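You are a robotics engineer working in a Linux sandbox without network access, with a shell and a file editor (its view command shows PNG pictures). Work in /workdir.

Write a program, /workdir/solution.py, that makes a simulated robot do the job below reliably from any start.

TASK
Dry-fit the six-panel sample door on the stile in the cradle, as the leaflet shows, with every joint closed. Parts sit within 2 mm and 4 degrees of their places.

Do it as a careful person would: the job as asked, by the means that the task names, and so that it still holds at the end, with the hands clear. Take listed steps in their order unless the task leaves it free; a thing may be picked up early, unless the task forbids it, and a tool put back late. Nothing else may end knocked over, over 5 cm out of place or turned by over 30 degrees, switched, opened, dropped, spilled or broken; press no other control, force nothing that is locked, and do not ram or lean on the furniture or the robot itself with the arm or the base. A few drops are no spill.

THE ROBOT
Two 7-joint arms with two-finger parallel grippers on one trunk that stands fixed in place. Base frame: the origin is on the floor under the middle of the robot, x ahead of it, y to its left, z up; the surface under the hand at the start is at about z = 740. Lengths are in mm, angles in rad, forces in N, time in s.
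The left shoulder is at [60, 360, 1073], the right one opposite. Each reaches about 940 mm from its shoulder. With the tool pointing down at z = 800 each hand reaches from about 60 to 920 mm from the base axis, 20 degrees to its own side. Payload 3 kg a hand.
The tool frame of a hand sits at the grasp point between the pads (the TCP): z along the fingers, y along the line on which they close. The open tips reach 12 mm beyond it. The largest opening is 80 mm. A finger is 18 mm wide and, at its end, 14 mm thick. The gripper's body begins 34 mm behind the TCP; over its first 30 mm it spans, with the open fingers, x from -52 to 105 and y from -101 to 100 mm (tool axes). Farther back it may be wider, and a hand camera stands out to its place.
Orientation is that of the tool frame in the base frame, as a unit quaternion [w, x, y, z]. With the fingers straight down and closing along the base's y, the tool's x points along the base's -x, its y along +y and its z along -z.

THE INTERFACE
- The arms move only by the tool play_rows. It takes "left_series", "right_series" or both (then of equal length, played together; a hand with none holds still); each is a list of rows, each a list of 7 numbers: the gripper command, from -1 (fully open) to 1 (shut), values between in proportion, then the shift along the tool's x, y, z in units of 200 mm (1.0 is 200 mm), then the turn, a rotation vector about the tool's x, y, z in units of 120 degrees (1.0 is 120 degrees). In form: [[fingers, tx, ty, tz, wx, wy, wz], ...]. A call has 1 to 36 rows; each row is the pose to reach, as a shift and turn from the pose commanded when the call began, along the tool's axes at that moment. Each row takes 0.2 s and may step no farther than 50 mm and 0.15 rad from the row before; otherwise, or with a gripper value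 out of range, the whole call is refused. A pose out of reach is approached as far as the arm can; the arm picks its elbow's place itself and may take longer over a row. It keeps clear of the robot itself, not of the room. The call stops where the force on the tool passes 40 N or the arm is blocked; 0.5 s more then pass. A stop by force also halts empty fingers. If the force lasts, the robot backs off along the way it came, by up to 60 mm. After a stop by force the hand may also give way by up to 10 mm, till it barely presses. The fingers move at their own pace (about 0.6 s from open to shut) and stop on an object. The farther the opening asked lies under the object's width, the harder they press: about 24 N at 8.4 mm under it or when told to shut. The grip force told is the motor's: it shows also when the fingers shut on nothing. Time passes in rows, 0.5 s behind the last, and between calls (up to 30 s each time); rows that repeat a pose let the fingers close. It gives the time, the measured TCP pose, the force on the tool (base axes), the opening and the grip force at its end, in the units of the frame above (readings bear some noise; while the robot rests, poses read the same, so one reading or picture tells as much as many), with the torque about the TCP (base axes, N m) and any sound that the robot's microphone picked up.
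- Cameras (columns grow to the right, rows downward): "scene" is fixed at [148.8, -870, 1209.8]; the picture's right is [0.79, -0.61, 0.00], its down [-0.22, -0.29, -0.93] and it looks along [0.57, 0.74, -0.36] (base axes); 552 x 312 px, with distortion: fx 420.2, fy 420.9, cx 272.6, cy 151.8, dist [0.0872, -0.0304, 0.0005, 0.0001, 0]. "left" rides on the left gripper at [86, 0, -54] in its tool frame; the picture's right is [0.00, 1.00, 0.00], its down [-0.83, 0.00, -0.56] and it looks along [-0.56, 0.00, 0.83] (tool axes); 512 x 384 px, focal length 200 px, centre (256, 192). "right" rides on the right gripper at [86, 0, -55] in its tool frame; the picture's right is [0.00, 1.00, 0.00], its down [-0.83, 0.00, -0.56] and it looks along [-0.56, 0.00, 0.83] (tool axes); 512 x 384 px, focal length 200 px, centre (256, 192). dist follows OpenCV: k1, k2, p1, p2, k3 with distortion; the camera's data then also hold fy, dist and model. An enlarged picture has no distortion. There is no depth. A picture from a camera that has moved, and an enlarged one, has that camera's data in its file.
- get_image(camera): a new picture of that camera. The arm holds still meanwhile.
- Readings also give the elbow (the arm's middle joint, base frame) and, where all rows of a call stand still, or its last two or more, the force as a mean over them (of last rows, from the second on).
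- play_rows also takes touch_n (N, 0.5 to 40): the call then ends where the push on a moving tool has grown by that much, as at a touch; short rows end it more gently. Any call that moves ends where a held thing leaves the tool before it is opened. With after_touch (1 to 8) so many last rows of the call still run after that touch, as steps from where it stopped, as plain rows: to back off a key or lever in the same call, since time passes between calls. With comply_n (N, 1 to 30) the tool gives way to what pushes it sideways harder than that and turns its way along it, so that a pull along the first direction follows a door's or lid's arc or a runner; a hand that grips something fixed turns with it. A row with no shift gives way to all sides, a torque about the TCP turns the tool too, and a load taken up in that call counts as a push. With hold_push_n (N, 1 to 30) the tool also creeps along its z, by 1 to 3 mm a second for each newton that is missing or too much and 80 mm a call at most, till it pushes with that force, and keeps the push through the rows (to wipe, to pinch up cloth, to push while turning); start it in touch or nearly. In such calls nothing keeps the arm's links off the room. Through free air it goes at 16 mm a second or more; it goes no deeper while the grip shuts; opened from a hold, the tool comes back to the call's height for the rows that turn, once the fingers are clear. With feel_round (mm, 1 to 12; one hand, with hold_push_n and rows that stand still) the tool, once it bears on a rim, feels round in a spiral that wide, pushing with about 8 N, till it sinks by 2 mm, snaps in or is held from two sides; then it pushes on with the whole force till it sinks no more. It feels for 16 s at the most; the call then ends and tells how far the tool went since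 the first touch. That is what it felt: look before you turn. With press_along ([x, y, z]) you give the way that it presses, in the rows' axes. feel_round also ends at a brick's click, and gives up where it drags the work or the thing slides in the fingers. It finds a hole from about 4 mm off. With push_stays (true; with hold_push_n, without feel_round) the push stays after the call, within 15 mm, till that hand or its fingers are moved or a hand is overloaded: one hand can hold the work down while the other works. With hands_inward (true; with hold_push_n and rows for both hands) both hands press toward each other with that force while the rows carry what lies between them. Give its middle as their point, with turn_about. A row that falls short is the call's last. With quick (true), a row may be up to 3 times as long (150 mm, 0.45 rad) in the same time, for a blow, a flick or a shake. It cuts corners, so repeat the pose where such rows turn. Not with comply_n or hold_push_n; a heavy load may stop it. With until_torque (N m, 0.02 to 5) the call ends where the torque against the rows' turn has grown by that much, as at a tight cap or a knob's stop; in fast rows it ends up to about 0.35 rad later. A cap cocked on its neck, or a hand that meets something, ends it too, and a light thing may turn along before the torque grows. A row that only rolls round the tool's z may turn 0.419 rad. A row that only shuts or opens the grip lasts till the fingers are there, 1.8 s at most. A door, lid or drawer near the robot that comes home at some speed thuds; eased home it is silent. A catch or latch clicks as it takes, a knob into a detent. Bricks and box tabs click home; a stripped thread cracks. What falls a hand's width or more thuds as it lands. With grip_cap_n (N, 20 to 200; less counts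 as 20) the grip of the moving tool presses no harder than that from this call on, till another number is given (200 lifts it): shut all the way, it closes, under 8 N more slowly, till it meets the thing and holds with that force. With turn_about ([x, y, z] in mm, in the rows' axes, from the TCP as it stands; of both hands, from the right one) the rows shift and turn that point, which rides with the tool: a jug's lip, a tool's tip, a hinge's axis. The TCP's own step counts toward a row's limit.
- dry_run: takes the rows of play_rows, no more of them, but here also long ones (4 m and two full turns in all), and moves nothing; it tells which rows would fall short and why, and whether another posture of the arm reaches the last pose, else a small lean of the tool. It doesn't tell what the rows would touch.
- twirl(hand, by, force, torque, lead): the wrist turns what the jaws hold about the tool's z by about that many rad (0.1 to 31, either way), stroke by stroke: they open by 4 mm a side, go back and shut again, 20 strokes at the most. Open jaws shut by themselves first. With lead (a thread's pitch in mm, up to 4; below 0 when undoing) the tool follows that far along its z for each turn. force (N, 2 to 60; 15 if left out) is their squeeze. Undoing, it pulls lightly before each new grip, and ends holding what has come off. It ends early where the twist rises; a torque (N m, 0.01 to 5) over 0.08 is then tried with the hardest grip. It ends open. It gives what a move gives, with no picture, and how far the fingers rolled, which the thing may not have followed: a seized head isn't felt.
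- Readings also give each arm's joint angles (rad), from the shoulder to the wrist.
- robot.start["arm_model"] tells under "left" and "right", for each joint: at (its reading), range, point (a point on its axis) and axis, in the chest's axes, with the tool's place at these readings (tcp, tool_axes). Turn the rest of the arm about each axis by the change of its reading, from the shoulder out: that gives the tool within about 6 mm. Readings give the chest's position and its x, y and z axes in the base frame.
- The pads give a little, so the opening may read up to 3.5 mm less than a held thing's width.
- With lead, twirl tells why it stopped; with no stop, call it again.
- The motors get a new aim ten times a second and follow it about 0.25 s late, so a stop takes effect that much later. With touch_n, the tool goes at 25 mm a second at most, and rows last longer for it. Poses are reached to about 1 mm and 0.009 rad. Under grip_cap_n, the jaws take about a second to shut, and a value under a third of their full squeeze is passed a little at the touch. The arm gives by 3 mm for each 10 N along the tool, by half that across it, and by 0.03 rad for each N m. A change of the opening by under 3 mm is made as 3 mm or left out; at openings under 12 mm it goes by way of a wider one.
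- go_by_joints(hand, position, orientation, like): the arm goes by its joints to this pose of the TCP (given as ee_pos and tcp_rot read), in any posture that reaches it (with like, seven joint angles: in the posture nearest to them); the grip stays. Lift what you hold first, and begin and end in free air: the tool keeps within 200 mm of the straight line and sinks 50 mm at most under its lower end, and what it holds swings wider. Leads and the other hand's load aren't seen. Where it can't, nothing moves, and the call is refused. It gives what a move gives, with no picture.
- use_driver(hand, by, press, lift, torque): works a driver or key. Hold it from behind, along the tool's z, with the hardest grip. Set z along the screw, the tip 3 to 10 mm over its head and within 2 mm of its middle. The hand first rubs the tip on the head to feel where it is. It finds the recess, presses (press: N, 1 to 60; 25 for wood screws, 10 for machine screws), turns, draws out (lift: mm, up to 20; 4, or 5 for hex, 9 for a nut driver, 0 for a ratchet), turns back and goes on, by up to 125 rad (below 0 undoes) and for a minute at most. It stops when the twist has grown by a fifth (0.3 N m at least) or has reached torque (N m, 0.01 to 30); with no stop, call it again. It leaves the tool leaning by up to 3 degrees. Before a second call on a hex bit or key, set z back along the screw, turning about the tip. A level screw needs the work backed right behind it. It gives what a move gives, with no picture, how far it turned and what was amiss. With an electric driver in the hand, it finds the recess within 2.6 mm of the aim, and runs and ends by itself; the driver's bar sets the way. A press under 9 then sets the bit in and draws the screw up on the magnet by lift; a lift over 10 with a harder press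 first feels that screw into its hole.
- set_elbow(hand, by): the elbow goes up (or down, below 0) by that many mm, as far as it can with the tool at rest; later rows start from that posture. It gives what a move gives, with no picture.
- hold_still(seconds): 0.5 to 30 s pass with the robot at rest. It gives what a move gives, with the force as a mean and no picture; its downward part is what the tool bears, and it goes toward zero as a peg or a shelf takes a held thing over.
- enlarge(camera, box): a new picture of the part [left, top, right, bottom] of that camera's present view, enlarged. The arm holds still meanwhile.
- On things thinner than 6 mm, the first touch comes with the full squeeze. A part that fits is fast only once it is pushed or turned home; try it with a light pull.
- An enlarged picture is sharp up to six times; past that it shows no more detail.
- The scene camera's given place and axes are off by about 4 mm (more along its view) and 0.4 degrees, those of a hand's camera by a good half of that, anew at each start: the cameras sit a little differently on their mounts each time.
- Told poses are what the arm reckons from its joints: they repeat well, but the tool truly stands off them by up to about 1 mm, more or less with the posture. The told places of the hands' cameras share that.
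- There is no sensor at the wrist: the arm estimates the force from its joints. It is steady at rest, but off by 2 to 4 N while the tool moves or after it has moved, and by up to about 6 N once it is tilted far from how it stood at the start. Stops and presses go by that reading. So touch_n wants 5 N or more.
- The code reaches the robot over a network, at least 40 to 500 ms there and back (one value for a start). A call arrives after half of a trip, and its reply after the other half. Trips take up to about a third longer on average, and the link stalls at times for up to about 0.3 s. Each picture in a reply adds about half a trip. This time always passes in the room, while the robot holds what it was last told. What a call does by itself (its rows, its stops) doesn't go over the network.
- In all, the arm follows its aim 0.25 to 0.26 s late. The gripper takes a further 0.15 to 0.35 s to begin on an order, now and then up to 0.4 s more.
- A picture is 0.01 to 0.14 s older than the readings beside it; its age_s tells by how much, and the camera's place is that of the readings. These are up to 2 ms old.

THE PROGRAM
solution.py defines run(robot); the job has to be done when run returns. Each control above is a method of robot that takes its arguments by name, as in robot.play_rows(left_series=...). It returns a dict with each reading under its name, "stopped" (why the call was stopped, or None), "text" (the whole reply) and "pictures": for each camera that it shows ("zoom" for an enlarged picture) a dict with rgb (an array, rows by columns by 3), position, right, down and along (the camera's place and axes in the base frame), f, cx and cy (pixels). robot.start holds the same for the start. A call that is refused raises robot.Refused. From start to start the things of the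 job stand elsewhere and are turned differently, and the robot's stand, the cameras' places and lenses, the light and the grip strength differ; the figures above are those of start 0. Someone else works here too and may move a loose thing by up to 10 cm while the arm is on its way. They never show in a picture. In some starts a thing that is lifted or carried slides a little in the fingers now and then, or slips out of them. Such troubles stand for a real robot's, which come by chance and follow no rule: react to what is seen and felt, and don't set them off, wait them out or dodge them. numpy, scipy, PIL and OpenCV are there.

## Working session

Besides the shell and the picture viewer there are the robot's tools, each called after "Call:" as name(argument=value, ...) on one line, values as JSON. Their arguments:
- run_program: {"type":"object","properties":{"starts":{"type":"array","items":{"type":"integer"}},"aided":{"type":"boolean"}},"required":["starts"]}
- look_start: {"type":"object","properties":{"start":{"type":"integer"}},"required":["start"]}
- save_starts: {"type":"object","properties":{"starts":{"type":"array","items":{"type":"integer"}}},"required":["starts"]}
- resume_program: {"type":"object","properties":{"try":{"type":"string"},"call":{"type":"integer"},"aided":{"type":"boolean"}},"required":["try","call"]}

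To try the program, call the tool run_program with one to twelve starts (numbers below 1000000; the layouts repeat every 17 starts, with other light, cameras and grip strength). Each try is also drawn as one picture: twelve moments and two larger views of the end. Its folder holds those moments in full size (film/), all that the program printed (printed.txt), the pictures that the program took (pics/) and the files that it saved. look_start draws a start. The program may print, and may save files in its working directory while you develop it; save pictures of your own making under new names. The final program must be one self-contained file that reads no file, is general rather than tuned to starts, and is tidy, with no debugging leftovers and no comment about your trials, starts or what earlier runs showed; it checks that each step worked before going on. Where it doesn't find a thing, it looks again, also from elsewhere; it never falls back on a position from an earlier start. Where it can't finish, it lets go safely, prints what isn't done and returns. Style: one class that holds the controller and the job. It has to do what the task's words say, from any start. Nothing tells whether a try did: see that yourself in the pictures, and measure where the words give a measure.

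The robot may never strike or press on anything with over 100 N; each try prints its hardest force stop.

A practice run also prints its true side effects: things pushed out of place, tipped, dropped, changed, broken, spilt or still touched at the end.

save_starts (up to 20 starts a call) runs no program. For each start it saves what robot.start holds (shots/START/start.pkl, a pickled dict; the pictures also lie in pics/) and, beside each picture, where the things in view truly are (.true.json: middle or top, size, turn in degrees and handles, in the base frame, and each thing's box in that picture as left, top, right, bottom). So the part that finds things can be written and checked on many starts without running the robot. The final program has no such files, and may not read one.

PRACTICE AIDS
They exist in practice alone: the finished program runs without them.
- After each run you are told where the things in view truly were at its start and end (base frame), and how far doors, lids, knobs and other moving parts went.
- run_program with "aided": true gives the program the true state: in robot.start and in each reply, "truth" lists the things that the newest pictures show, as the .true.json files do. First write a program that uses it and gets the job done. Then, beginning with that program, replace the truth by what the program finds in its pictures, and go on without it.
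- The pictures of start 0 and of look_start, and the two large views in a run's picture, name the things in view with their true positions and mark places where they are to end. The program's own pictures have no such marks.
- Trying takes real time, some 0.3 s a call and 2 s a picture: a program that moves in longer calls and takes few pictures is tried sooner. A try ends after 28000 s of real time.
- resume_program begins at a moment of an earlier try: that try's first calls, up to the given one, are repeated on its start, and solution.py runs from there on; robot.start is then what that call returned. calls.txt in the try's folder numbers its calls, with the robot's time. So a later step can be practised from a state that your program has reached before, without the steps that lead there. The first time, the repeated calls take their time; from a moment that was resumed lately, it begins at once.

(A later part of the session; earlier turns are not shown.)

```bash
cd /workdir; cat dev/p6_motion.py dev/p7_look.py
```

```text
class Mishap(Exception):
    """A step went otherwise than planned; the robot takes stock, near spot if one is given, before it goes on."""

    def __init__(self, text, spot=None):
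        super().__init__(text)
        self.spot = spot


class DoorFitter:
    PARKED = np.array([-0.45, -0.25, 0, 2.2, 0, 1.1, -0.3])

    def __init__(self, robot):
        self.robot = robot
        self.readings = dict(robot.start)
        self.random = np.random.default_rng(0)
        self.bias = dict.fromkeys(HANDS, np.eye(4))   # from the told pose of each tool to the one seen
        self.aim = {hand: self.tool(hand) for hand in HANDS}
        self.opening = dict.fromkeys(HANDS, 80.0)
        self.held = {}          # hand: (thing, its pose in the tool frame)
        self.mount = {}         # hand: its camera's pose in the tool frame
        self.things = []
        self.fitted = {}        # place: thing
        self.behind = None      # the parts that the door would put out of reach
        self.stirred = []       # spots where things may have been shifted
        self.table = 740.0
        self.floor_space = None

    # ------------------------------------------------------------ moving

    def call(self, name, **arguments):
        reply = getattr(self.robot, name)(**arguments)
        self.readings.update(reply)
        for hand, (thing, grip) in list(self.held.items()):
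            thing.pose = self.tool(hand) @ grip
            if self.gap(hand) < 3:
                del self.held[hand]
                self.things.remove(thing)
                raise Mishap(f"the {thing.kind} slipped out of the {hand} hand", thing.pose[:3, 3])
        return reply

    def tool(self, hand):
        w, x, y, z = self.readings[f"{hand}_tcp_rot"]
        return self.bias[hand] @ frame(Rotation.from_quat([x, y, z, w]).as_matrix(), self.readings[f"{hand}_ee_pos"])

    def joints(self, hand):
        return np.array(self.readings[f"{hand}_joint angles"])

    def gap(self, hand):
        return self.readings[f"{hand}_finger_gap"]

    def move(self, hand, *poses, step=25, rest=0, **options):
        """Moves the tool in straight lines through poses; tells whether it got there unstopped."""
        path = [self.aim[hand]]
        for pose in poses:
            distance, angle = apart(path[-1], pose)
            count = int(max(distance / step, angle / min(6, step / 2))) + 1
            path += [between(path[-1], pose, (k + 1) / count) for k in range(count)]
        path = path[1:] + path[-1:] * rest
        for first in range(0, len(path), 36):
            part = path[first:first + 36]
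            rows = [[1 - self.opening[hand] / 40, *to_twist(inv(self.aim[hand]) @ T) / np.repeat([200, rad(120)], 3)]
                    for T in part]
            stopped = self.call("play_rows", **{f"{hand}_series": np.array(rows).tolist()}, **options)["stopped"]
            self.aim[hand] = self.tool(hand) if stopped else part[-1]
            if stopped:
                return False
        return True

    def glide(self, hand, *poses, step=25, **options):
        """A move that should meet nothing."""
        for _ in range(2):
            if not self.move(hand, *poses, step=step, **options):
                raise Mishap(f"the {hand} hand met something")
            if np.less(apart(self.tool(hand), poses[-1]), (2.5, 1.5)).all():
                return
            self.aim[hand], poses = self.tool(hand), poses[-1:]
        raise Mishap(f"the {hand} hand fell short")

    def settle(self, hand, pose, within=0.2):
        """Brings the measured pose of a free tool to pose."""
        for _ in range(3):
            if np.less(apart(self.tool(hand), pose), (within, within / 2)).all():
                return
            if not self.move(hand, pose @ inv(self.tool(hand)) @ self.aim[hand], step=5, rest=1):
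                raise Mishap(f"the {hand} hand met something")

    def set_fingers(self, hand, opening):
        if opening != self.opening[hand]:
            self.opening[hand] = opening
            self.move(hand, self.aim[hand], rest=4)

    def limb(self, hand, q=None):
        """The arm, its hand and its load as a solid."""
        q = self.joints(hand) if q is None else q
        tool = link_poses(hand, q)[2]
        load = [solid(tool @ grip, thing.shape.boxes) for h, (thing, grip) in self.held.items() if h == hand]
        return join(arm_solid(hand, q), solid(tool, hand_boxes(self.gap(hand))), *load)

    def room(self, *without):
        """The table and all that lies on it as a solid."""
        without += tuple(thing for thing, _ in self.held.values())
        return join(solid(shift(z=self.table), np.array([[(480, -900, -60), (1400, 1000, 0)]], float)),
                    solid_of(t for t in self.things if t not in without))

    def route(self, hand, goal):
        """Postures that lead to goal through free air, keeping a load over the table where that can be done."""
        start, around = self.joints(hand), join(self.room(), self.limb(OTHER[hand]))
        ends = np.array([start, goal])
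        margins = np.minimum(clearance(self.limb(hand, ends), around) - 1, 14)

        def free(q):
            near = abs(q[:, None] - ends).max(2) * 80 + margins
            return (clearance(self.limb(hand, q), around) > np.minimum(near.min(1), 14)) & (
                link_poses(hand, q)[2][:, 0, 3] > 250)

        def way(a, b):
            return np.linspace(a, b, int(abs(b - a) @ (30, 30, 20, 20, 12, 12, 10)) + 2)

        def cost(q):
            tools = link_poses(hand, q)[2]
            at = (tools @ self.held[hand][1] if hand in self.held else tools)[..., :3, 3]
            risk = np.clip(590 - at[..., 0], 0, 60) / 6 + np.maximum(at[..., 2] - 1000, 0) / 100 if hand in self.held else 0
            return length(np.diff(q, axis=-2)).sum(-1) + (length(np.diff(at, axis=-2)) * (1 + risk + 0 * at[..., 0])[..., 1:]).sum(-1) / 300

        nodes = ends
        for spread in (0.2, 0.4, 0.7, 1.0):
            share = self.random.random((60, 1))
            more = start + share * (goal - start) + self.random.normal(0, spread, (60, 7))
            nodes = np.r_[nodes, more[np.isfinite(strain(more)) & free(more)][:25]]
            costs = cost(np.linspace(nodes[:, None], nodes[None], 7, axis=2)) + 0.5
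            passed = set()
            while True:
                total, before = dijkstra(costs, indices=0, return_predecessors=True)
                if np.isinf(total[1]):
                    break
                path = [1]
                while path[0]:
                    path.insert(0, before[path[0]])
                for leg in set(zip(path, path[1:])) - passed:
                    if not free(way(*nodes[list(leg)])).all():
                        costs[leg] = np.inf
                        break
                    passed.add(leg)
                else:
                    return nodes[path[1:]]
        raise Mishap(f"no free way for the {hand} arm")

    def travel(self, hand, goal):
        """Goes by the joints to a posture, in legs short enough to be followed as planned."""
        if abs(goal - self.joints(hand)).max() < 0.03:
            return
        self.set_bias(hand, np.eye(4))
        for node in self.route(hand, goal):
            start = self.joints(hand)
            for q in np.linspace(start, node, int(abs(node - start) @ (1, 1, 0.7, 0.7, 0.5, 0.6, 0.1) / 1.3) + 2)[1:]:
                poses = link_poses(hand, np.linspace(self.joints(hand), q, 9))[2]
                x, y, z, w = Rotation.from_matrix(poses[-1, :3, :3]).as_quat().tolist()
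                try:
                    stopped = self.call("go_by_joints", hand=hand, position=poses[-1, :3, 3].tolist(),
                                        orientation=[w, x, y, z], like=q.tolist())["stopped"]
                    self.aim[hand] = poses[-1]
                except self.robot.Refused:
                    stopped = not self.move(hand, *poses[1:], step=20)
                if stopped:
                    raise Mishap(f"the {hand} arm was stopped on its way")

    def set_bias(self, hand, bias):
        self.aim[hand], self.bias[hand] = bias @ inv(self.bias[hand]) @ self.aim[hand], bias

    def back_off(self, hand):
        """Draws a hand out from among the things: a load goes up, empty fingers go straight back."""
        for _ in range(4):
            self.aim[hand] = self.tool(hand)
            if clearance(self.limb(hand), self.room()) > 10:
                return
            self.move(hand, shift(z=35) @ self.aim[hand] if hand in self.held else self.aim[hand] @ shift(z=-35), step=5)

    def park(self, hand):
        self.travel(hand, self.PARKED)

    def reach(self, hand, paths, around):
        """For tool paths (path, pose, 4, 4): the best postures along each, and their cost (inf where there are none)."""
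        best, costs = np.zeros(paths.shape[:2] + (7,)), np.full(len(paths), np.inf)
        use = np.flatnonzero(within_reach(hand, paths).all(1))
        for part in np.array_split(use, len(use) // 150 + 1):
            q, cost = postures(hand, paths[part])
            cost = cost.max(1) + 4 * np.maximum(abs(np.diff(q[..., [1, 3, 4, 5]], axis=1)) - 0.35, 0).sum((1, 3))
            order, rows = np.argsort(cost, 1)[:, :12:3], np.arange(len(part))
            q, cost = np.swapaxes(q, 1, 2)[rows[:, None], order], cost[rows[:, None], order]
            ok = np.isfinite(cost)
            cost[ok] += np.where(clearance(arm_solid(hand, q[ok]), around, 12).min(1) < 10, np.inf, 0)
            best[part], costs[part] = q[rows, cost.argmin(1)], cost.min(1)
        return best, costs

    # ------------------------------------------------------------ looking

    def picture(self, hand):
        """The hand camera's view at twice its resolution, from four enlarged quarters."""
        self.set_bias(hand, np.eye(4))
        self.call("hold_still", seconds=0.5)
        whole = self.call("get_image", camera=hand)["pictures"][hand]
        rows, columns = whole["rgb"].shape[:2]
        rgb = cv2.resize(whole["rgb"], None, fx=2, fy=2, interpolation=cv2.INTER_CUBIC).astype(np.float32)
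        for left, top in itertools.product((0, columns // 2), (0, rows // 2)):
            zoom = self.call("enlarge", camera=hand, box=[left, top, left + columns // 2, top + rows // 2])["pictures"]["zoom"]
            fine = cv2.resize(zoom["rgb"], (columns, rows)).astype(np.float32)
            coarse = rgb[2 * top:2 * top + rows, 2 * left:2 * left + columns]
            weight = np.where(np.maximum(fine, coarse) < 240, np.float32(1), np.float32(0.01))
            gain = np.divide(*[cv2.blur(cv2.blur(image * weight, (61, 61)), (61, 61)) + 0.01 for image in (coarse, fine)])
            coarse[:] = np.where(fine < 248, fine * gain, np.maximum(fine * gain, coarse))
        tool = self.tool(hand)
        told = frame(Rotation.from_matrix(np.c_[whole["right"], whole["down"], whole["along"]]).as_matrix(), whole["position"])
        picture = make_picture(rgb, tool @ self.mount[hand] if hand in self.mount else told,
                               2 * whole["f"], (2 * whole["cx"], 2 * whole["cy"]),
                               [(tool, hand_boxes(self.gap(hand))[:7])] + self.screens(OTHER[hand]))
        picture.hand, picture.tool = hand, tool
        return picture

    def screens(self, hand):
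        forearm, wrist, _ = link_poses(hand, self.joints(hand))
        return [(forearm, FOREARM_BOXES), (wrist, WRIST_BOXES), (self.tool(hand), hand_boxes(self.gap(hand)))]

    def view(self, target, eyes, costs, hands=HANDS, avoid=()):
        """A picture of target, in a list, from the best of the eyes; an empty list if no free hand gets there."""
        sight = unit(target - eyes)
        right = unit(np.cross(sight, np.where(abs(sight[:, :1]) > 0.7, -UP, (1, 0, 0))))
        cameras = frame(np.stack([right, np.cross(sight, right), sight], 2), eyes)
        options = np.array(list(itertools.product(range(-180, 180, 30), (-10, 0, -25))))
        tools = (cameras[:, None] @ np.array([turn(2, roll) @ turn(0, tip) @ inv(CAMERA) for roll, tip in options])).reshape(-1, 4, 4)
        costs = np.add.outer(costs, abs(options - (0, -10)) @ (0.004, 0.02)).ravel()
        use = np.flatnonzero(clearance(solid(tools, hand_boxes(80)), join(self.room(), *avoid)) >= 20)
        choices = []
        for hand in (h for h in hands if h not in self.held and len(use)):
            busy = [self.limb(OTHER[hand])] if OTHER[hand] in self.held else []
            q, cost = self.reach(hand, tools[use, None], join(self.room(), *avoid, *busy))
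            cost += costs[use] + 0.1 * length(q[:, 0] - self.joints(hand))
            cost[clearance(solid(tools[use], hand_boxes(80)), join(NOTHING, *busy)) < 20] = np.inf
            choices.append((cost.min(), hand, q[cost.argmin(), 0]))
        cost, hand, q = min(choices, key=lambda c: c[0], default=(np.inf, None, None))
        if np.isinf(cost):
            return []
        if OTHER[hand] not in self.held:
            self.park(OTHER[hand])
        self.set_fingers(hand, 80)
        self.travel(hand, q)
        return [self.picture(hand)]

    def view_towards(self, target, bearing, slope, distance, points=None, **options):
        """A picture of target looking about along bearing and down by slope (degrees), with points in sight."""
        tries = np.array(list(itertools.product((0, -25, 25, -50, 50), (0, 20), (0, 60))))
        eyes = target - (rot(2, rad(bearing + tries[:, 0])) @ rot(1, rad(slope + tries[:, 1])))[:, :, 0] * (distance + tries[:, 2:])
        costs = abs(tries) @ (0.02, 0.03, 0.01)
        if points is not None:
            screens = [screen for hand in self.held for screen in self.screens(hand)]
            costs += [6 * hidden(eye, points, [], screens).mean() for eye in eyes]
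        return self.view(target, eyes, costs, **options)

    def sweep(self, offset):
        """Pictures of the whole table, from a zigzag above it."""
        pictures = []
        for hand, places in (("right", range(-565, 0, 85)), ("left", range(30, 750, 85))):
            taken = []
            for k, y in enumerate(places):
                x = (590, 720, 850)[(k + offset) % 3]
                eyes = np.array([(x, y, self.table + height) for height in (330, 360, 390)])
                taken += self.view(np.array([0.7 * x + 220, y, self.table]), eyes, (0, 0.6, 1.2), [hand])
            if hand not in self.mount:
                self.mount[hand] = camera_mount(taken, self.gap(hand))
                for picture in taken:
                    picture.pose = picture.tool @ self.mount[hand]
            pictures += taken
        return pictures

    def circle(self, spot):
        """Pictures of one spot of the table from above."""
        target = np.array([spot[0], spot[1], self.table])
        return [picture for x, y in ((-130, -70), (-50, -120), (30, -30), (-90, 10), (0, 110), (-140, 90)) for picture in
                self.view(target, target + [(x - back, y, 270 + up) for back in (0, 50) for up in (0, 50, 100)], np.arange(6) / 3)]

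    def loose(self):
        """The parts that are neither in the door nor in a hand."""
        taken = [*self.fitted.values(), *[thing for thing, _ in self.held.values()]]
        return [t for t in self.things if t.kind not in FIXTURES and t not in taken]

    def lacking(self):
        return [kind for kind, stock in STOCK.items() if sum(t.kind == kind for t in self.things) < stock]

    def survey(self, spot=None):
        """Finds all that is not where it was last seen, looking round spot first, then over the whole table."""
        pictures, lost = [], []
        for attempt in range(spot is None, 4):
            pictures += self.sweep(attempt - 1) if attempt else self.circle(spot)
            for thing in self.loose() + [t for t in self.things if t.kind.endswith("holder")]:
                views = nearest(pictures, thing)
                if edge_support(thing, self.things, views)[0].clip(0, 2).mean() > 0.3 and (
                        locate(thing, self.things, views, lying(thing)) < (0.5 if thing.kind in FIXTURES else 0.66)):
                    self.things.remove(thing)
                    lost.append(thing)
            if self.lacking():
                self.things = find_things(pictures, self.things, lost, self.table)
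            if not set(self.lacking()) - {"leaflet"}:
                break
        for thing in (t for t in self.things if t.kind.endswith("rail")):
            thing.grooves += groove_signs(thing, self.things, nearest(pictures, thing))
        self.behind = None

    def observe(self, thing, pictures, pivot, moves, landmarks):
        """Finds a part in new pictures, and by the landmarks where the hands truly stand; gives the share borne out."""
        tools, carriers = {hand: Record(pose=self.tool(hand)) for hand in HANDS}, []
        for picture in pictures:
            members = [picture]
            if apart(picture.tool, self.tool(picture.hand))[0] < 0.5:
                members += [tools[picture.hand], *self.held.get(picture.hand, ())[:1]]
            carriers.append(mover(members, 0.8, 0.15, [picture.tool] * len(members)))
        landmarks = [t for t in landmarks if t is not thing]
        for carrier in carriers:
            rough_fit(carrier, landmarks, self.things, pictures)
        before = thing.pose
        share = locate(thing, self.things, pictures, pivot, moves)
        if share > SURE:
            door = [t for t in self.fitted.values() if t is not thing]
            movers = [slider(thing, thing.pose @ inv(before) @ pivot), mover(door, 0.3, (0.01, 0.01, 0.1))]
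            fit(carriers + movers, landmarks + [thing], self.things, pictures, (1, 0.8, 0.6, 0.5, 0.5))
            if thing.kind.endswith("rail"):
                thing.grooves += groove_signs(thing, self.things, pictures)
        else:
            thing.pose = before
        for hand in HANDS:
            self.set_bias(hand, tools[hand].pose @ inv(self.tool(hand)) @ self.bias[hand])
        self.note_grips()
        return share

    def note_grips(self):
        self.held = {hand: (thing, inv(self.tool(hand)) @ thing.pose) for hand, (thing, _) in self.held.items()}

    def track(self, thing, pictures, pivot, landmarks=(), far=True):
        """Finds a part that may have slid in the x-z plane of pivot."""
        landmarks = landmarks or [t for t in self.things if t.kind in FIXTURES and t.kind != "leaflet"]
        for steps, angles in [((0, -7, 7), (0, -8, 8))] + far * [((0, -9, 9, -18, 18), (0, -9, 9, -18, 18, -28, 28, -40, 40))]:
            if self.observe(thing, pictures, pivot, slides(pivot, steps, steps, angles), landmarks) > SURE:
                return
        raise Mishap(f"the {thing.kind} is not where it should be", thing.pose[:3, 3])

    def sort_rails(self):
        """Names the two narrow rails, and turns the rails with one groove, as their edges show."""
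        rails = [t for t in self.things if t.kind.endswith("rail") and t not in self.fitted.values()]
        for kinds, plain in ((("bottom rail",), 0), (("top rail", "frieze rail"), 1)):
            group = [t for t in rails if t.kind in kinds]
            if any(t.kind == kinds[0] for t in group):
                chosen = min(group, key=lambda t: t.grooves.min())
                for thing in group:
                    thing.kind = kinds[thing is not chosen]
                    thing.shape = SHAPES[thing.kind]
                if chosen.grooves.argmin() != plain:
                    chosen.pose, chosen.grooves = chosen.pose @ turn(2, 180), chosen.grooves[::-1].copy()
        self.note_grips()

    def examine(self, thing):
        """Close looks at a rail's edges or a stile's ends, which tell which way round it lies."""
        x = thing.pose[:3, 0]
        bearing, pictures = np.degrees(np.arctan2(x[1], x[0])), []
        for side in (-1, 1):
            if thing.kind == "stile":
                pictures += self.view_towards(thing.pose[:3, 3] + 150 * side * x, 0, 55, 210)
            else:
                pictures += self.view_towards(thing.pose[:3, 3], bearing + 90 + 90 * side, 40, 180)
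        thing.examined = True
        if pictures:
            self.track(thing, pictures, lying(thing), far=False)
            if thing.kind == "stile":
                best_way_round(thing, self.things, pictures)
```

```bash
cd /workdir; cat dev/p8_plan.py
```

```text
    # ------------------------------------------------------------ planning

    @property
    def door(self):
        return self.fitted.get(BASE, self.fitted[CRADLE]).pose

    def seat(self, place):
        return self.door @ place.seat

    def ghost(self):
        """The space that the finished door will take."""
        return solid(self.door, DOOR_BOX)

    def station(self, hand, grasps, pose, rise, around):
        """The grasps with the cost of taking or leaving a part at pose, straight up or down over rise.

        Their postures q are those of the hand drawn back, at the part and risen with it.
        """
        meet, tool = pose @ grasps.meet, pose @ grasps.tool
        use = np.flatnonzero(np.isfinite(grasps.cost) & (meet[:, 2, 2] < 0.3) & within_reach(hand, meet))
        gap = clearance(solid(meet[use], hand_boxes(grasps.opening[use], BACK)), around, 6)
        for height in np.arange(12, rise + 12, 20):
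            use, gap = use[gap > 1.5], gap[gap > 1.5]
            gap = np.minimum(gap, clearance(solid(shift(z=height) @ meet[use], hand_boxes(grasps.width[use])), around, 6))
        use, gap = use[gap > 1.5], gap[gap > 1.5]
        q, cost = self.reach(hand, np.stack([meet @ shift(z=-BACK), meet, shift(z=rise) @ meet], 1)[use], around)
        out = pick_from(grasps, use)
        out.cost, out.q, out.pose = out.cost + cost + 3 / gap, q, np.broadcast_to(pose, tool.shape)[use]
        return pick_from(out, np.isfinite(cost))

    def pickings(self, thing, around, lean=0, pose=None):
        """For each hand, the grasps by which it can lift a part."""
        pose = thing.pose if pose is None else pose
        gaps = clearance(solid(frame(p=np.outer((0, 4, 10, 20, 35, 50, RISE), UP)) @ pose, thing.shape.boxes), around)
        grasps = pick_from(grasps_of(thing.kind, lean), slice(None if gaps.min() > min(gaps[0], 0) - 1.5 else 0))
        if lean:
            grasps = pick_from(grasps, (grasps.width < 31) & ((pose @ grasps.meet)[:, 0, 2] > (pose @ grasps.tool)[:, 0, 2] + 0.1))
        return {hand: self.station(hand, grasps, pose, RISE, around) for hand in HANDS}

    def fittings(self, hand, grasps, place, around, flips):
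        """The grasps with which a hand can put a part in its place, each with the lowest pose of release."""
        found = []
        for flip in flips:
            left = Record(meet=grasps.tool, tool=grasps.tool, width=grasps.width, opening=grasps.width + PLAY,
                          cost=grasps.cost.copy(), index=np.arange(len(grasps.cost)))
            for height in place.releases:
                fits = self.station(hand, left, shift(z=height) @ self.seat(place) @ flip, place.entry + OVER - height, around)
                fits.cost += (height / 70) ** 2 + (height > place.releases[0]) / 4
                left.cost[fits.index] = np.inf
                found.append(fits)
        return stack(found)

    def meeting(self, giver, thing, give, take):
        """Cost and postures for a hand-over between two grasps: the giver's, and the taker's drawn back."""
        taker, middle = OTHER[giver], (give[:3, 3] + take[:3, 3]) / 2
        ease = sum(TURNS @ tool[:3, 2] @ apply(MIRROR[hand], np.array([0.55, 0.75, -0.35])) for hand, tool in ((giver, give), (taker, take)))
        turns = frame(TURNS[np.argsort(-ease)[:50]]) @ frame(p=-middle)
        spots = block((590, 650), 60, (150, 230)) + (self.door[0, 3] - 820, 0, self.table)
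        poses, around = (frame(p=spots)[:, None] @ turns).reshape(-1, 4, 4), self.room(thing)
        both = join(solid(poses, thing.shape.boxes), *[solid(poses @ tool, hand_boxes(70, BACK)) for tool in (give, take)])
        poses = poses[clearance(both, around, 20) > 18]
        qs, cost = [], (poses[:, 2, 3] - self.table) / 300
        for hand, tool in ((giver, give), (taker, take)):
            q, more = self.reach(hand, np.stack([poses @ tool, poses @ tool @ shift(z=-BACK)], 1), around)
            qs.append(q)
            cost += more
        for k in np.argsort(cost)[:min(12, np.isfinite(cost).sum())]:
            arms = [arm_solid(hand, q[k]) for hand, q in zip((giver, taker), qs)]
            limbs = [join(arm, solid(poses[k] @ tool, hand_boxes(70, BACK))) for arm, tool in zip(arms, (give, take))]
            part = solid(poses[k], thing.shape.boxes)
            if min(clearance(arm[:, None], join(limb, part)).min() for arm, limb in zip(arms, limbs[::-1])) > 12:
                return cost[k], qs[0][k, 0], qs[1][k, 1]
        return np.inf, None, None

    def plan(self, thing, place, starts):
        """The cheapest way from one of the starts (for each hand, grasps) to the place, with up to two hand-overs.

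        Returns the hand and grasp to begin with and either the fitting or the first hand-over; None if there is no way.
        """
        around, flips, every = self.room(thing), thing.shape.flips, grasps_of(thing.kind)
        starts = {hand: best_few(grasps, 90, self.random) for hand, grasps in starts.items() if len(grasps.cost)}
        best = Record(cost=np.inf)

        @functools.cache
        def ends(hand):
            fits = self.fittings(hand, every, place, around, flips[:1])
            return best_few(stack([Record(tool=f @ fits.tool, width=fits.width, cost=fits.cost) for f in flips]), 130, self.random)

        for hand, grasps in starts.items():
            fits = self.fittings(hand, grasps, place, around, flips)
            if len(fits.cost) and fits.cost.min() < best.cost:
                fit_ = pick_from(fits, fits.cost.argmin())
                best = Record(cost=fit_.cost, hand=hand, grasp=pick_from(grasps, fit_.index), fitting=fit_)
        for passes in (1, 2):
            for hand, grasps in starts.items():
                if best.cost < grasps.cost.min() + 4.5 * passes or not len(ends(hand if passes == 2 else OTHER[hand]).cost):
                    continue
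                takers = ends(OTHER[hand])
                if passes == 2:
                    takers = best_few(every, 150, self.random)
                    takers.cost = takers.cost + (passing_costs(takers, ends(hand)) + ends(hand).cost).min(1) + 1
                costs = grasps.cost[:, None] + passing_costs(grasps, takers) + takers.cost
                for _ in range(10):
                    i, j = np.unravel_index(costs.argmin(), costs.shape)
                    if costs[i, j] + 1.5 >= best.cost:
                        break
                    cost, *postures_ = self.meeting(hand, thing, grasps.tool[i], takers.tool[j])
                    if costs[i, j] + cost < best.cost:
                        best = Record(cost=costs[i, j] + cost, hand=hand, grasp=pick_from(grasps, i), fitting=None,
                                      taker=pick_from(takers, j), postures=postures_, passes=passes)
                    costs[i] += 0.3
                    costs[:, j] += 0.3
                    costs[i, j] = np.inf
        return best if np.isfinite(best.cost) else None

    def resting(self, hand, thing, grasp, shun=NOTHING):
        """Where the hand can lay a part down with a grasp: clear of the rest, and within reach once the door stands."""
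        count, shape, (low, high) = 6000, thing.shape, self.floor_space
        faces = [turn(0, 90), turn(0, -90)]
        if not thing.kind.endswith("panel"):
            faces += [turn(1, 90), turn(1, -90)] if thing.kind.endswith("rail") else [np.eye(4), turn(0, 180)]
        yaws = self.random.normal(np.pi * self.random.integers(2, size=count), 0.1 if thing.kind == "stile" else 3)
        poses = self.door @ frame(rot(2, yaws)) @ self.random.choice(faces, count)
        poses[:, :3, 3] = np.c_[self.random.uniform(low, high, (count, 2)), np.zeros(count)]
        corners = apply(poses, shape.corners)
        poses[:, 2, 3] = self.table - corners[..., 2].min(1)
        poses = poses[((corners[..., :2] > low - 10) & (corners[..., :2] < high + 10)).all((1, 2))]
        bodies = solid(poses, shape.boxes)
        gap = clearance(bodies, join(solid_of(t for t in self.things if t is not thing), self.ghost()), 60)
        use = (gap > 12) & (clearance(bodies, shun) > 15)
        poses, gap = poses[use], gap[use]
        before_door = np.clip(170 - abs(apply(inv(self.door), poses[:, :3, 3])[:, 1]), 0, 30) / 30
        turned = 3 - np.einsum("nij,ij->n", poses[:, :3, :3], thing.pose[:3, :3])
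        grasps = pick_from(pick_from(grasp, None), np.zeros(len(poses), int))
        grasps.meet, grasps.opening = grasps.tool, grasps.width + PLAY
        grasps.cost = (60 / gap + before_door + length(poses[:, :3, 3] - thing.pose[:3, 3]) / 500
                       + turned * shape.high.max() / 200 + 4 * (abs(poses[:, 2, 0]) > 0.9))
        spots = self.station(hand, grasps, poses, RISE, join(self.room(thing), self.ghost()))
        return pick_from(spots, spots.cost.argmin()) if len(spots.cost) else None

    def grasp_held(self, hand):
        thing, grip = self.held[hand]
        return Record(meet=inv(grip), tool=inv(grip), width=thing.gripped, opening=thing.gripped + PLAY, cost=0.0)

    def dragging(self, thing, good, without=()):
        """A way to slide a part under the fingertips to a pose that is good: hand, posture, tool pose and shifts."""
        shape, around = thing.shape, self.room(thing, *without)
        ways = np.array([np.array([(0, 0, 0), bend, (x, y, 0)]) @ self.door[:3, :3].T
                         for x in range(-330, 331, 30) for y in range(-200, 1, 20) for bend in ((x, 0, 0), (x / 2, y / 2, 0))])
        ways = ways[np.argsort(length(np.diff(ways, axis=1)).sum(1), kind="stable")][2:]
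        moves = frame(p=waypoints(ways))
        ends = (moves[:, -1] @ thing.pose)[:, :2, 3]
        use = np.flatnonzero(((ends > self.floor_space[0]) & (ends < np.maximum(self.floor_space[1], thing.pose[:2, 3]) + 5)).all(1))
        for other in (t for t in self.things if t is not thing and t not in without):
            gaps = clearance(solid(moves[use] @ thing.pose, shape.boxes), solid_of([other]), 10)
            use = use[(gaps.min(1) > np.minimum(gaps[:, 0] - 1.5, 5)) & (gaps[:, -1] > 8)]
        top = thing.pose[:3, 3] + UP * (shape.high / np.maximum(abs(thing.pose[2, :3]), 1e-6)).min()
        along = thing.pose[:3, shape.high.argmax()]
        flat = frame(Rotation.align_vectors([UP], [thing.pose[:3, :3] @ thing.pose[2, :3].round()])[0].as_matrix() @ thing.pose[:3, :3], thing.pose[:3, 3])
        flat[2, 3] += self.table - apply(flat, shape.corners)[:, 2].min()
        for k in itertools.islice((k for k in use if good(moves[k, -1] @ flat)), 12):
            across = unit(np.cross(along, UP))
            tips = fingertip_poses(top - 4 * across * (across @ unit(ways[k, 2])), along, (0, -20, 20, -35, 35, -50, 50), (0, -25, 25))
            paths = np.concatenate([(shift(z=40) @ tips)[:, None], moves[k, [0, 3, 6, 9, 13, 16, 19]] @ tips[:, None]], 1)
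            paths = paths[clearance(solid(paths, hand_boxes(20)), around, 6).min(1) > 4]
            hand, q, best = self.handier(paths, around, 2 * (1 - paths[:, 0, 2, 2] ** 2))
            if hand:
                return hand, q[0], paths[best, 1], ways[k]
        return None

    def handier(self, paths, around, costs=0):
        """The hand that follows one of the tool paths most easily, its postures and that path's index."""
        best = np.inf, None, None, None
        for hand in (h for h in HANDS if h not in self.held and len(paths)):
            q, cost = self.reach(hand, paths, around)
            k = (cost + costs).argmin()
            best = min(best, ((cost + costs)[k], hand, q[k], k), key=lambda b: b[0])
        return best[1:]
```

```bash
cd /workdir; cat dev/p9_act.py
```

```text
    # ------------------------------------------------------------ handling

    def close_on(self, hand, thing, grasp):
        """Goes in from the drawn-back pose and shuts the fingers on the part."""
        tool = thing.pose @ grasp.meet
        self.glide(hand, tool @ shift(z=-BACK), step=8)
        if self.move(hand, tool, step=4, touch_n=10):
            self.settle(hand, tool, 0.4)
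            self.set_fingers(hand, 0)
            if -4.5 < self.gap(hand) - grasp.width < 2.5:
                thing.gripped = float(grasp.width)
                self.held[hand] = thing, inv(grasp.tool)
                return
        self.set_fingers(hand, max(grasp.opening, min(self.gap(hand) + PLAY, 80)))
        self.move(hand, tool @ shift(z=-BACK), step=8)
        raise Mishap(f"the {hand} hand got no hold of the {thing.kind}", thing.pose[:3, 3])

    def let_go(self, hand):
        thing, _ = self.held.pop(hand)
        self.set_fingers(hand, min(thing.gripped + PLAY, 80))
        self.move(hand, self.aim[hand] @ shift(z=-15), step=3)
        self.glide(hand, self.aim[hand] @ shift(z=15 - BACK), step=10)

    def measure_hold(self, hand, pictures, landmarks=()):
        """Measures how the part sits in the fingers; tells whether that is still much as it was."""
        thing, grip = self.held[hand]
        self.track(thing, pictures, self.tool(hand) @ shift(z=PAD), landmarks)
        return np.less(apart(grip, self.held[hand][1]), 4).all()

    def check_hold(self, hand):
        """Like measure_hold, by the hand's own camera, and only if the part looks out of place."""
        pictures = [self.picture(hand)]
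        return evidence(self.held[hand][0], self.things, pictures)[1] > 0.7 or self.measure_hold(hand, pictures)

    def sight(self, hand, thing):
        """Makes sure, from close by, that a part lies where it was last seen; gives the small move to where it is."""
        before = thing.pose
        self.track(thing, [self.picture(hand)], lying(thing), far=False)
        if np.greater(apart(before, thing.pose), 5).any():
            raise Mishap(f"the {thing.kind} has been moved", thing.pose[:3, 3])
        return thing.pose @ inv(before)

    def pick_up(self, hand, thing, grasp):
        self.park(OTHER[hand])
        self.set_fingers(hand, grasp.opening)
        self.travel(hand, grasp.q[0])
        self.sight(hand, thing)
        thing.lay = thing.pose
        if clearance(solid_of([thing]), solid_of(t for t in self.loose() if t is not thing)) < 3:
            self.stirred.append(thing.pose[:3, 3])
        self.close_on(hand, thing, grasp)
        self.glide(hand, shift(z=20) @ self.aim[hand], step=4)
        self.glide(hand, shift(z=RISE - 20) @ self.aim[hand], step=10)
        self.check_hold(hand)

    def hand_over(self, giver, thing, plan):
        taker = OTHER[giver]
        self.park(taker)
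        self.travel(giver, plan.postures[0])
        self.set_fingers(taker, plan.taker.width + PLAY)
        self.travel(taker, plan.postures[1])
        if self.measure_hold(giver, [self.picture(giver), self.picture(taker)]):
            self.close_on(taker, thing, Record(meet=plan.taker.tool, tool=plan.taker.tool, width=plan.taker.width,
                                               opening=self.opening[taker]))
            self.let_go(giver)
            self.park(giver)
            self.check_hold(taker)

    def lay_down(self, hand, thing, spot=None):
        """Lowers the held part till it touches: on spot, on a free spot, or else where it lay."""
        grasp = self.grasp_held(hand)
        spot = spot or self.resting(hand, thing, grasp)
        pose = spot.pose if spot else thing.lay
        over = shift(z=RISE) @ pose @ grasp.tool
        q, cost = self.reach(hand, np.array([[over, pose @ grasp.tool]]), self.room())
        if np.isinf(cost[0]):
            raise Mishap(f"no room to lay the {thing.kind} down")
        self.park(OTHER[hand])
        self.travel(hand, q[0, 0])
        self.move(hand, shift(z=-RISE - 2) @ over, step=4, touch_n=8)
        self.let_go(hand)
        self.behind = None
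        self.track(thing, [self.picture(hand)], lying(thing), far=False)

    def drag(self, thing, hand, posture, tips, way):
        self.park(OTHER[hand])
        self.set_fingers(hand, 20)
        self.travel(hand, posture)
        tips = self.sight(hand, thing) @ tips
        self.glide(hand, shift(z=8) @ tips, step=8)
        self.move(hand, shift(z=-8) @ tips, step=2, touch_n=5)
        for leg in np.diff(way, axis=0):
            for _ in range(count := int(np.ceil(length(leg) / 120))):
                self.aim[hand] = self.tool(hand)
                self.move(hand, frame(p=leg / count) @ self.aim[hand], step=4, hold_push_n=7,
                          press_along=(-self.aim[hand][2, :3]).tolist())
        thing.pose = frame(p=(self.tool(hand) - tips)[:3, 3] * (1, 1, 0)) @ thing.pose
        self.aim[hand] = self.tool(hand)
        self.move(hand, shift(z=45) @ self.aim[hand], step=6)
        self.aim[hand] = self.tool(hand)
        self.stirred.append(thing.pose[:3, 3])

    def joint_views(self, thing, spot, bearing=0, avoid=()):
        """Pictures from the front, by a free hand, of a part that stands at spot; of both ends if it is long."""
        targets = [spot + offset * self.door[:3, 0] for offset in ((-130, 130) if thing.kind == "stile" else (0,))]
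        return [picture for target in targets for picture in self.view_towards(
            target, bearing, 20, 190, target + block(3, min(thing.shape.high[0], 60), 15), avoid=avoid)]

    def insert(self, hand, thing, place, fitting):
        """Lines the held part up over its place, lowers it in and lets go; leaves off if it slides in the fingers."""
        flip = min(thing.shape.flips, key=lambda f: apart(self.seat(place) @ f, fitting.pose)[1])
        swept, gates = [self.limb(hand, q) for q in fitting.q], [place.entry + 5] + [place.entry - 16] * (place.entry > 20)

        def tool_at(height, nudge=(0, 0)):
            return shift(z=height) @ self.seat(place) @ shift(*nudge) @ flip @ inv(self.held[hand][1])

        def height():
            return self.tool(hand)[2, 3] - tool_at(0)[2, 3]

        def line_up(gate, nudge):
            spot = self.seat(place)[:3, 3] + (gate + thing.shape.low[2] + 8) * UP
            self.settle(hand, tool_at(gate))
            for _ in range(3):
                pictures = self.joint_views(thing, spot, avoid=swept) + [self.picture(hand)]
                if not self.measure_hold(hand, pictures, list(self.fitted.values())):
                    return False
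                off = apply(tool_at(gate) @ self.held[hand][1], thing.shape.corners) - apply(thing.pose, thing.shape.corners)
                self.settle(hand, tool_at(gate, nudge), 0.15)
                if length(off).max() < 2:
                    break
            return True

        def lower(nudge):
            """Tells whether the part went in; None if the grasp no longer serves."""
            for gate in gates:
                if not line_up(gate, nudge):
                    return None
                fits = self.fittings(hand, pick_from(self.grasp_held(hand), None), place, self.room(), [flip])
                if not len(fits.cost):
                    return None
                release = fits.pose[0, 2, 3] - self.seat(place)[2, 3]
                goal = gates[-1] if gate != gates[-1] else release - 2 * (release < 1)
                self.move(hand, shift(z=goal - gate) @ self.aim[hand], step=2, touch_n=9)
                if height() > max(goal, place.releases[-1]) + 2.5:
                    return False
            return True

        self.park(OTHER[hand])
        self.travel(hand, fitting.q[2])
        if not self.check_hold(hand):
            return
        self.glide(hand, tool_at(gates[0] + 6), step=6)
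        for nudge in ((0, 0), (0, 0), (0, 0.8), (0, -0.8), (0.8, 0), (-0.8, 0)):
            outcome, reached = lower(nudge), height()
            if outcome:
                self.let_go(hand)
                return self.seat_home(place, thing, reached)
            self.move(hand, shift(z=gates[0] + (20 if outcome is None else 6) - reached) @ self.aim[hand], step=5)
            if outcome is None:
                return
        raise Mishap(f"the {thing.kind} does not go in")

    def seat_home(self, place, thing, highest):
        """Looks whether a part has gone all the way in, and presses it down if not."""
        allowed = 1.2
        for bearing in (0, -25, 25, 0, -25, 25):
            thing.pose, pivot = self.seat(place), self.door @ shift(*place.seat[:3, 3])
            pictures = self.joint_views(thing, pivot[:3, 3] + (thing.shape.low[2] + 20) * UP, bearing)
            moves = slides(pivot, (0,), np.arange(5, highest + 10, 5), (0, -4, 4))
            if self.observe(thing, pictures, pivot, moves, list(self.fitted.values())) > SURE:
                error = to_twist(inv(self.door @ shift(*place.seat[:3, 3])) @ thing.pose @ frame(place.seat[:3, :3].T))
                lopsided = error[4] * thing.shape.high[0]
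                if error[2] + abs(lopsided) > allowed:
                    self.press(thing, -np.clip(lopsided / 2, -0.7, 0.7), error[2] + abs(lopsided))
                    allowed = 2
                elif length(error[:2]) < 3:
                    thing.pose = level(thing.pose) if place is BASE else self.seat(place)
                    self.fitted[place] = thing
                    return
        raise Mishap(f"the {thing.kind} is not in its place", thing.pose[:3, 3])

    def press(self, thing, side, depth):
        """Presses a part down by depth with the shut fingertips, at that share of the way to its end."""
        top = apply(frame(self.door[:3, :3], thing.pose[:3, 3]), thing.shape.high * (side, 0, 1))
        tips = fingertip_poses(top, self.door[:3, 0], (0, -25, 25, -45, 45, -65, 65, -85, 85), (0, -20, 20, -40, 40))
        paths = np.stack([shift(z=15) @ tips @ shift(z=-30), shift(z=8) @ tips, shift(z=-depth) @ tips], 1)
        paths = paths[clearance(solid(paths, hand_boxes(0)), self.room(thing), 4).min(1) > 2]
        hand, q, best = self.handier(paths, self.room(thing))
        if hand:
            start, over, home = paths[best]
            self.park(OTHER[hand])
            self.set_fingers(hand, 0)
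            self.travel(hand, q[0])
            self.glide(hand, over, step=8)
            self.move(hand, shift(z=-7) @ home, step=2, touch_n=15)
            self.move(hand, over, start, step=8)

    # ------------------------------------------------------------ the job

    def open_places(self):
        """The empty places of the first step that isn't done."""
        return next((places for step in STEPS if (places := [p for p in step if p not in self.fitted])), [])

    def due(self):
        """The open places with the parts that may go there; the stile that lies groove down is kept for the top."""
        pairs = [(place, t) for place in self.open_places() for t in self.things
                 if t.kind == place.kind and t not in self.fitted.values()]
        return pairs if BASE in self.fitted else sorted(pairs, key=lambda pair: -pair[1].pose[2, 2])[:1]

    def ways_to_lift(self, thing, around, pose=None, leans=LEANS):
        """For each hand that can lift a part, its best grasp; the squarest and cheapest come first."""
        for lean in leans:
            picks = self.pickings(thing, around, lean, pose)
            yield from sorted(((hand, pick_from(p, p.cost.argmin())) for hand, p in picks.items() if len(p.cost)),
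                              key=lambda way: way[1].cost)

    def handy(self, thing, around, pose=None):
        """Whether a part can be lifted with ease."""
        return any(sum((p.cost < 6).sum() for p in self.pickings(thing, around, lean, pose).values()) > 2 for lean in LEANS[:2])

    def in_the_way(self):
        """The parts that have to be brought forward before the rails go in."""
        if self.behind is None:
            around = join(self.room(*self.loose()), self.ghost())
            self.behind = [t for t in self.loose() if len(self.fitted) <= 2 and not t.kind.endswith("panel") and (
                clearance(solid_of([t]), self.ghost()) < 5 or not self.handy(t, around))]
        return [t for t in self.behind if t in self.loose()]

    def set_aside(self, thing, shun=NOTHING):
        """Moves a part to where it is easy to lift, or out of the shunned space; tells whether there was a way."""
        around = self.room(thing)
        if thing.shifts > 5:
            return False
        for hand, grasp in self.ways_to_lift(thing, around):
            if spot := self.resting(hand, thing, grasp, shun):
                thing.shifts += 1
                self.pick_up(hand, thing, grasp)
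                self.lay_down(hand, thing, spot)
                return True
        if len(shun):
            way = self.dragging(thing, lambda pose: clearance(solid(pose, thing.shape.boxes), shun) > 15)
        else:
            way = not self.handy(thing, around) and self.dragging(thing, functools.partial(self.handy, thing, around))
        if way:
            thing.shifts += 1
            self.drag(thing, *way)
        return bool(way)

    def unblock(self, thing):
        """Sets aside a neighbour that keeps a part from being lifted or slid out; tells whether there was a way."""
        others = [t for t in self.loose() if t is not thing and not t.kind.endswith("panel")]
        if self.handy(thing, self.room(thing)):
            return False
        around = self.room(thing, *others)
        lifted = join(*solid(frame(p=np.outer((0, 15, 40), UP)) @ thing.pose, thing.shape.boxes))
        needs = [join(lifted, solid(thing.pose @ meet, hand_boxes(opening, BACK)))
                 for lean in LEANS for picks in self.pickings(thing, around, lean).values()
                 for few in [best_few(picks, 12, self.random)] for meet, opening in zip(few.meet, few.opening)]
        if not self.handy(thing, around) and (
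                way := self.dragging(thing, functools.partial(self.handy, thing, around), others)):
            needs.append(join(*solid(frame(p=waypoints(way[3])) @ thing.pose, thing.shape.boxes)))
        blocked = [([t for t in others if clearance(solid_of([t]), need) < 8], need) for need in needs]
        return any(self.set_aside(t, need) for blockers, need in sorted(blocked, key=lambda b: len(b[0]))[:4] for t in blockers)

    def carry_on(self, hand, thing):
        """Takes the part in the hand one stage nearer to its place, or lays it down if there is no way."""
        for place in [place for place, part in self.due() if part is thing] * 3:
            if plan := self.plan(thing, place, {hand: pick_from(self.grasp_held(hand), None)}):
                return self.insert(hand, thing, place, plan.fitting) if plan.fitting else self.hand_over(hand, thing, plan)
        self.lay_down(hand, thing)

    def fetch(self, pairs):
        """Picks up the part that gets to its place most easily; tells whether there was one."""
        for lean in LEANS:
            plans = [(thing, plan) for place, thing in pairs
                     if (plan := self.plan(thing, place, self.pickings(thing, self.room(thing), lean)))]
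            if plans:
                thing, plan = min(plans, key=lambda p: p[1].cost)
                self.pick_up(plan.hand, thing, plan.grasp)
                return True
        return False

    def advance(self):
        """Does the next thing that needs doing; tells whether there was a way."""
        for hand, (thing, _) in list(self.held.items()):
            self.carry_on(hand, thing)
            return True
        while self.stirred:
            self.survey(self.stirred.pop())
        for thing in self.loose():
            if thing.kind in ("stile", "bottom rail", "frieze rail", "top rail") and not thing.examined:
                self.examine(thing)
        self.sort_rails()
        due, behind = self.due(), self.in_the_way()
        wanted = [thing for _, thing in due]
        first = sorted(behind, key=lambda t: t in wanted)
        last = [(place, thing) for place, thing in due if [thing] == first[-1:]]
        return (any(map(self.set_aside, first[:-1] if last else first)) or any(map(self.unblock, first[:-1] if last else first))
                or last and (self.fetch(last) or self.set_aside(first[-1]) or self.unblock(first[-1]))
                or self.fetch(due) or any(map(self.set_aside, wanted)) or any(map(self.unblock, wanted)))

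    def take_stock(self):
        """The first look round: the things, the table and the stile that may already lie in the cradle."""
        self.survey()
        if "cradle" in self.lacking():
            raise Mishap("no cradle in sight")
        self.table = np.median([apply(t.pose, t.shape.corners)[:, 2].min() for t in self.things if not t.kind.endswith("panel")])
        borne = np.concatenate([apply(t.pose, t.shape.corners if t.kind in FIXTURES else np.zeros((1, 3))) for t in self.things])
        cradle = self.fitted[CRADLE] = next(t for t in self.things if t.kind == "cradle")
        self.floor_space = borne[:, :2].min(0), np.array([cradle.pose[0, 3], borne[:, 1].max()])
        cradle.pose = level(cradle.pose @ turn(2, 180 * (cradle.pose[0, 1] < 0)))
        for stile in (t for t in self.things if t.kind == "stile" and length(t.pose[:3, 3] - cradle.pose[:3, 3]) < 6):
            self.examine(stile)
            if stile.pose[2, 2] > 0.99:
                stile.pose, self.fitted[BASE] = level(stile.pose), stile

    def recover(self, mishap):
        for hand in HANDS:
            self.back_off(hand)
        if mishap.spot is not None:
            self.stirred.append(mishap.spot)

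    def run(self):
        self.take_stock()
        mishaps = 0
        for _ in range(120):
            try:
                if not self.open_places() or not self.advance():
                    break
            except Mishap as mishap:
                print(mishap)
                mishaps += 1
                if mishaps > 5:
                    break
                self.recover(mishap)
        for hand in HANDS:
            self.park(hand)


def run(robot):
    DoorFitter(robot).run()
```

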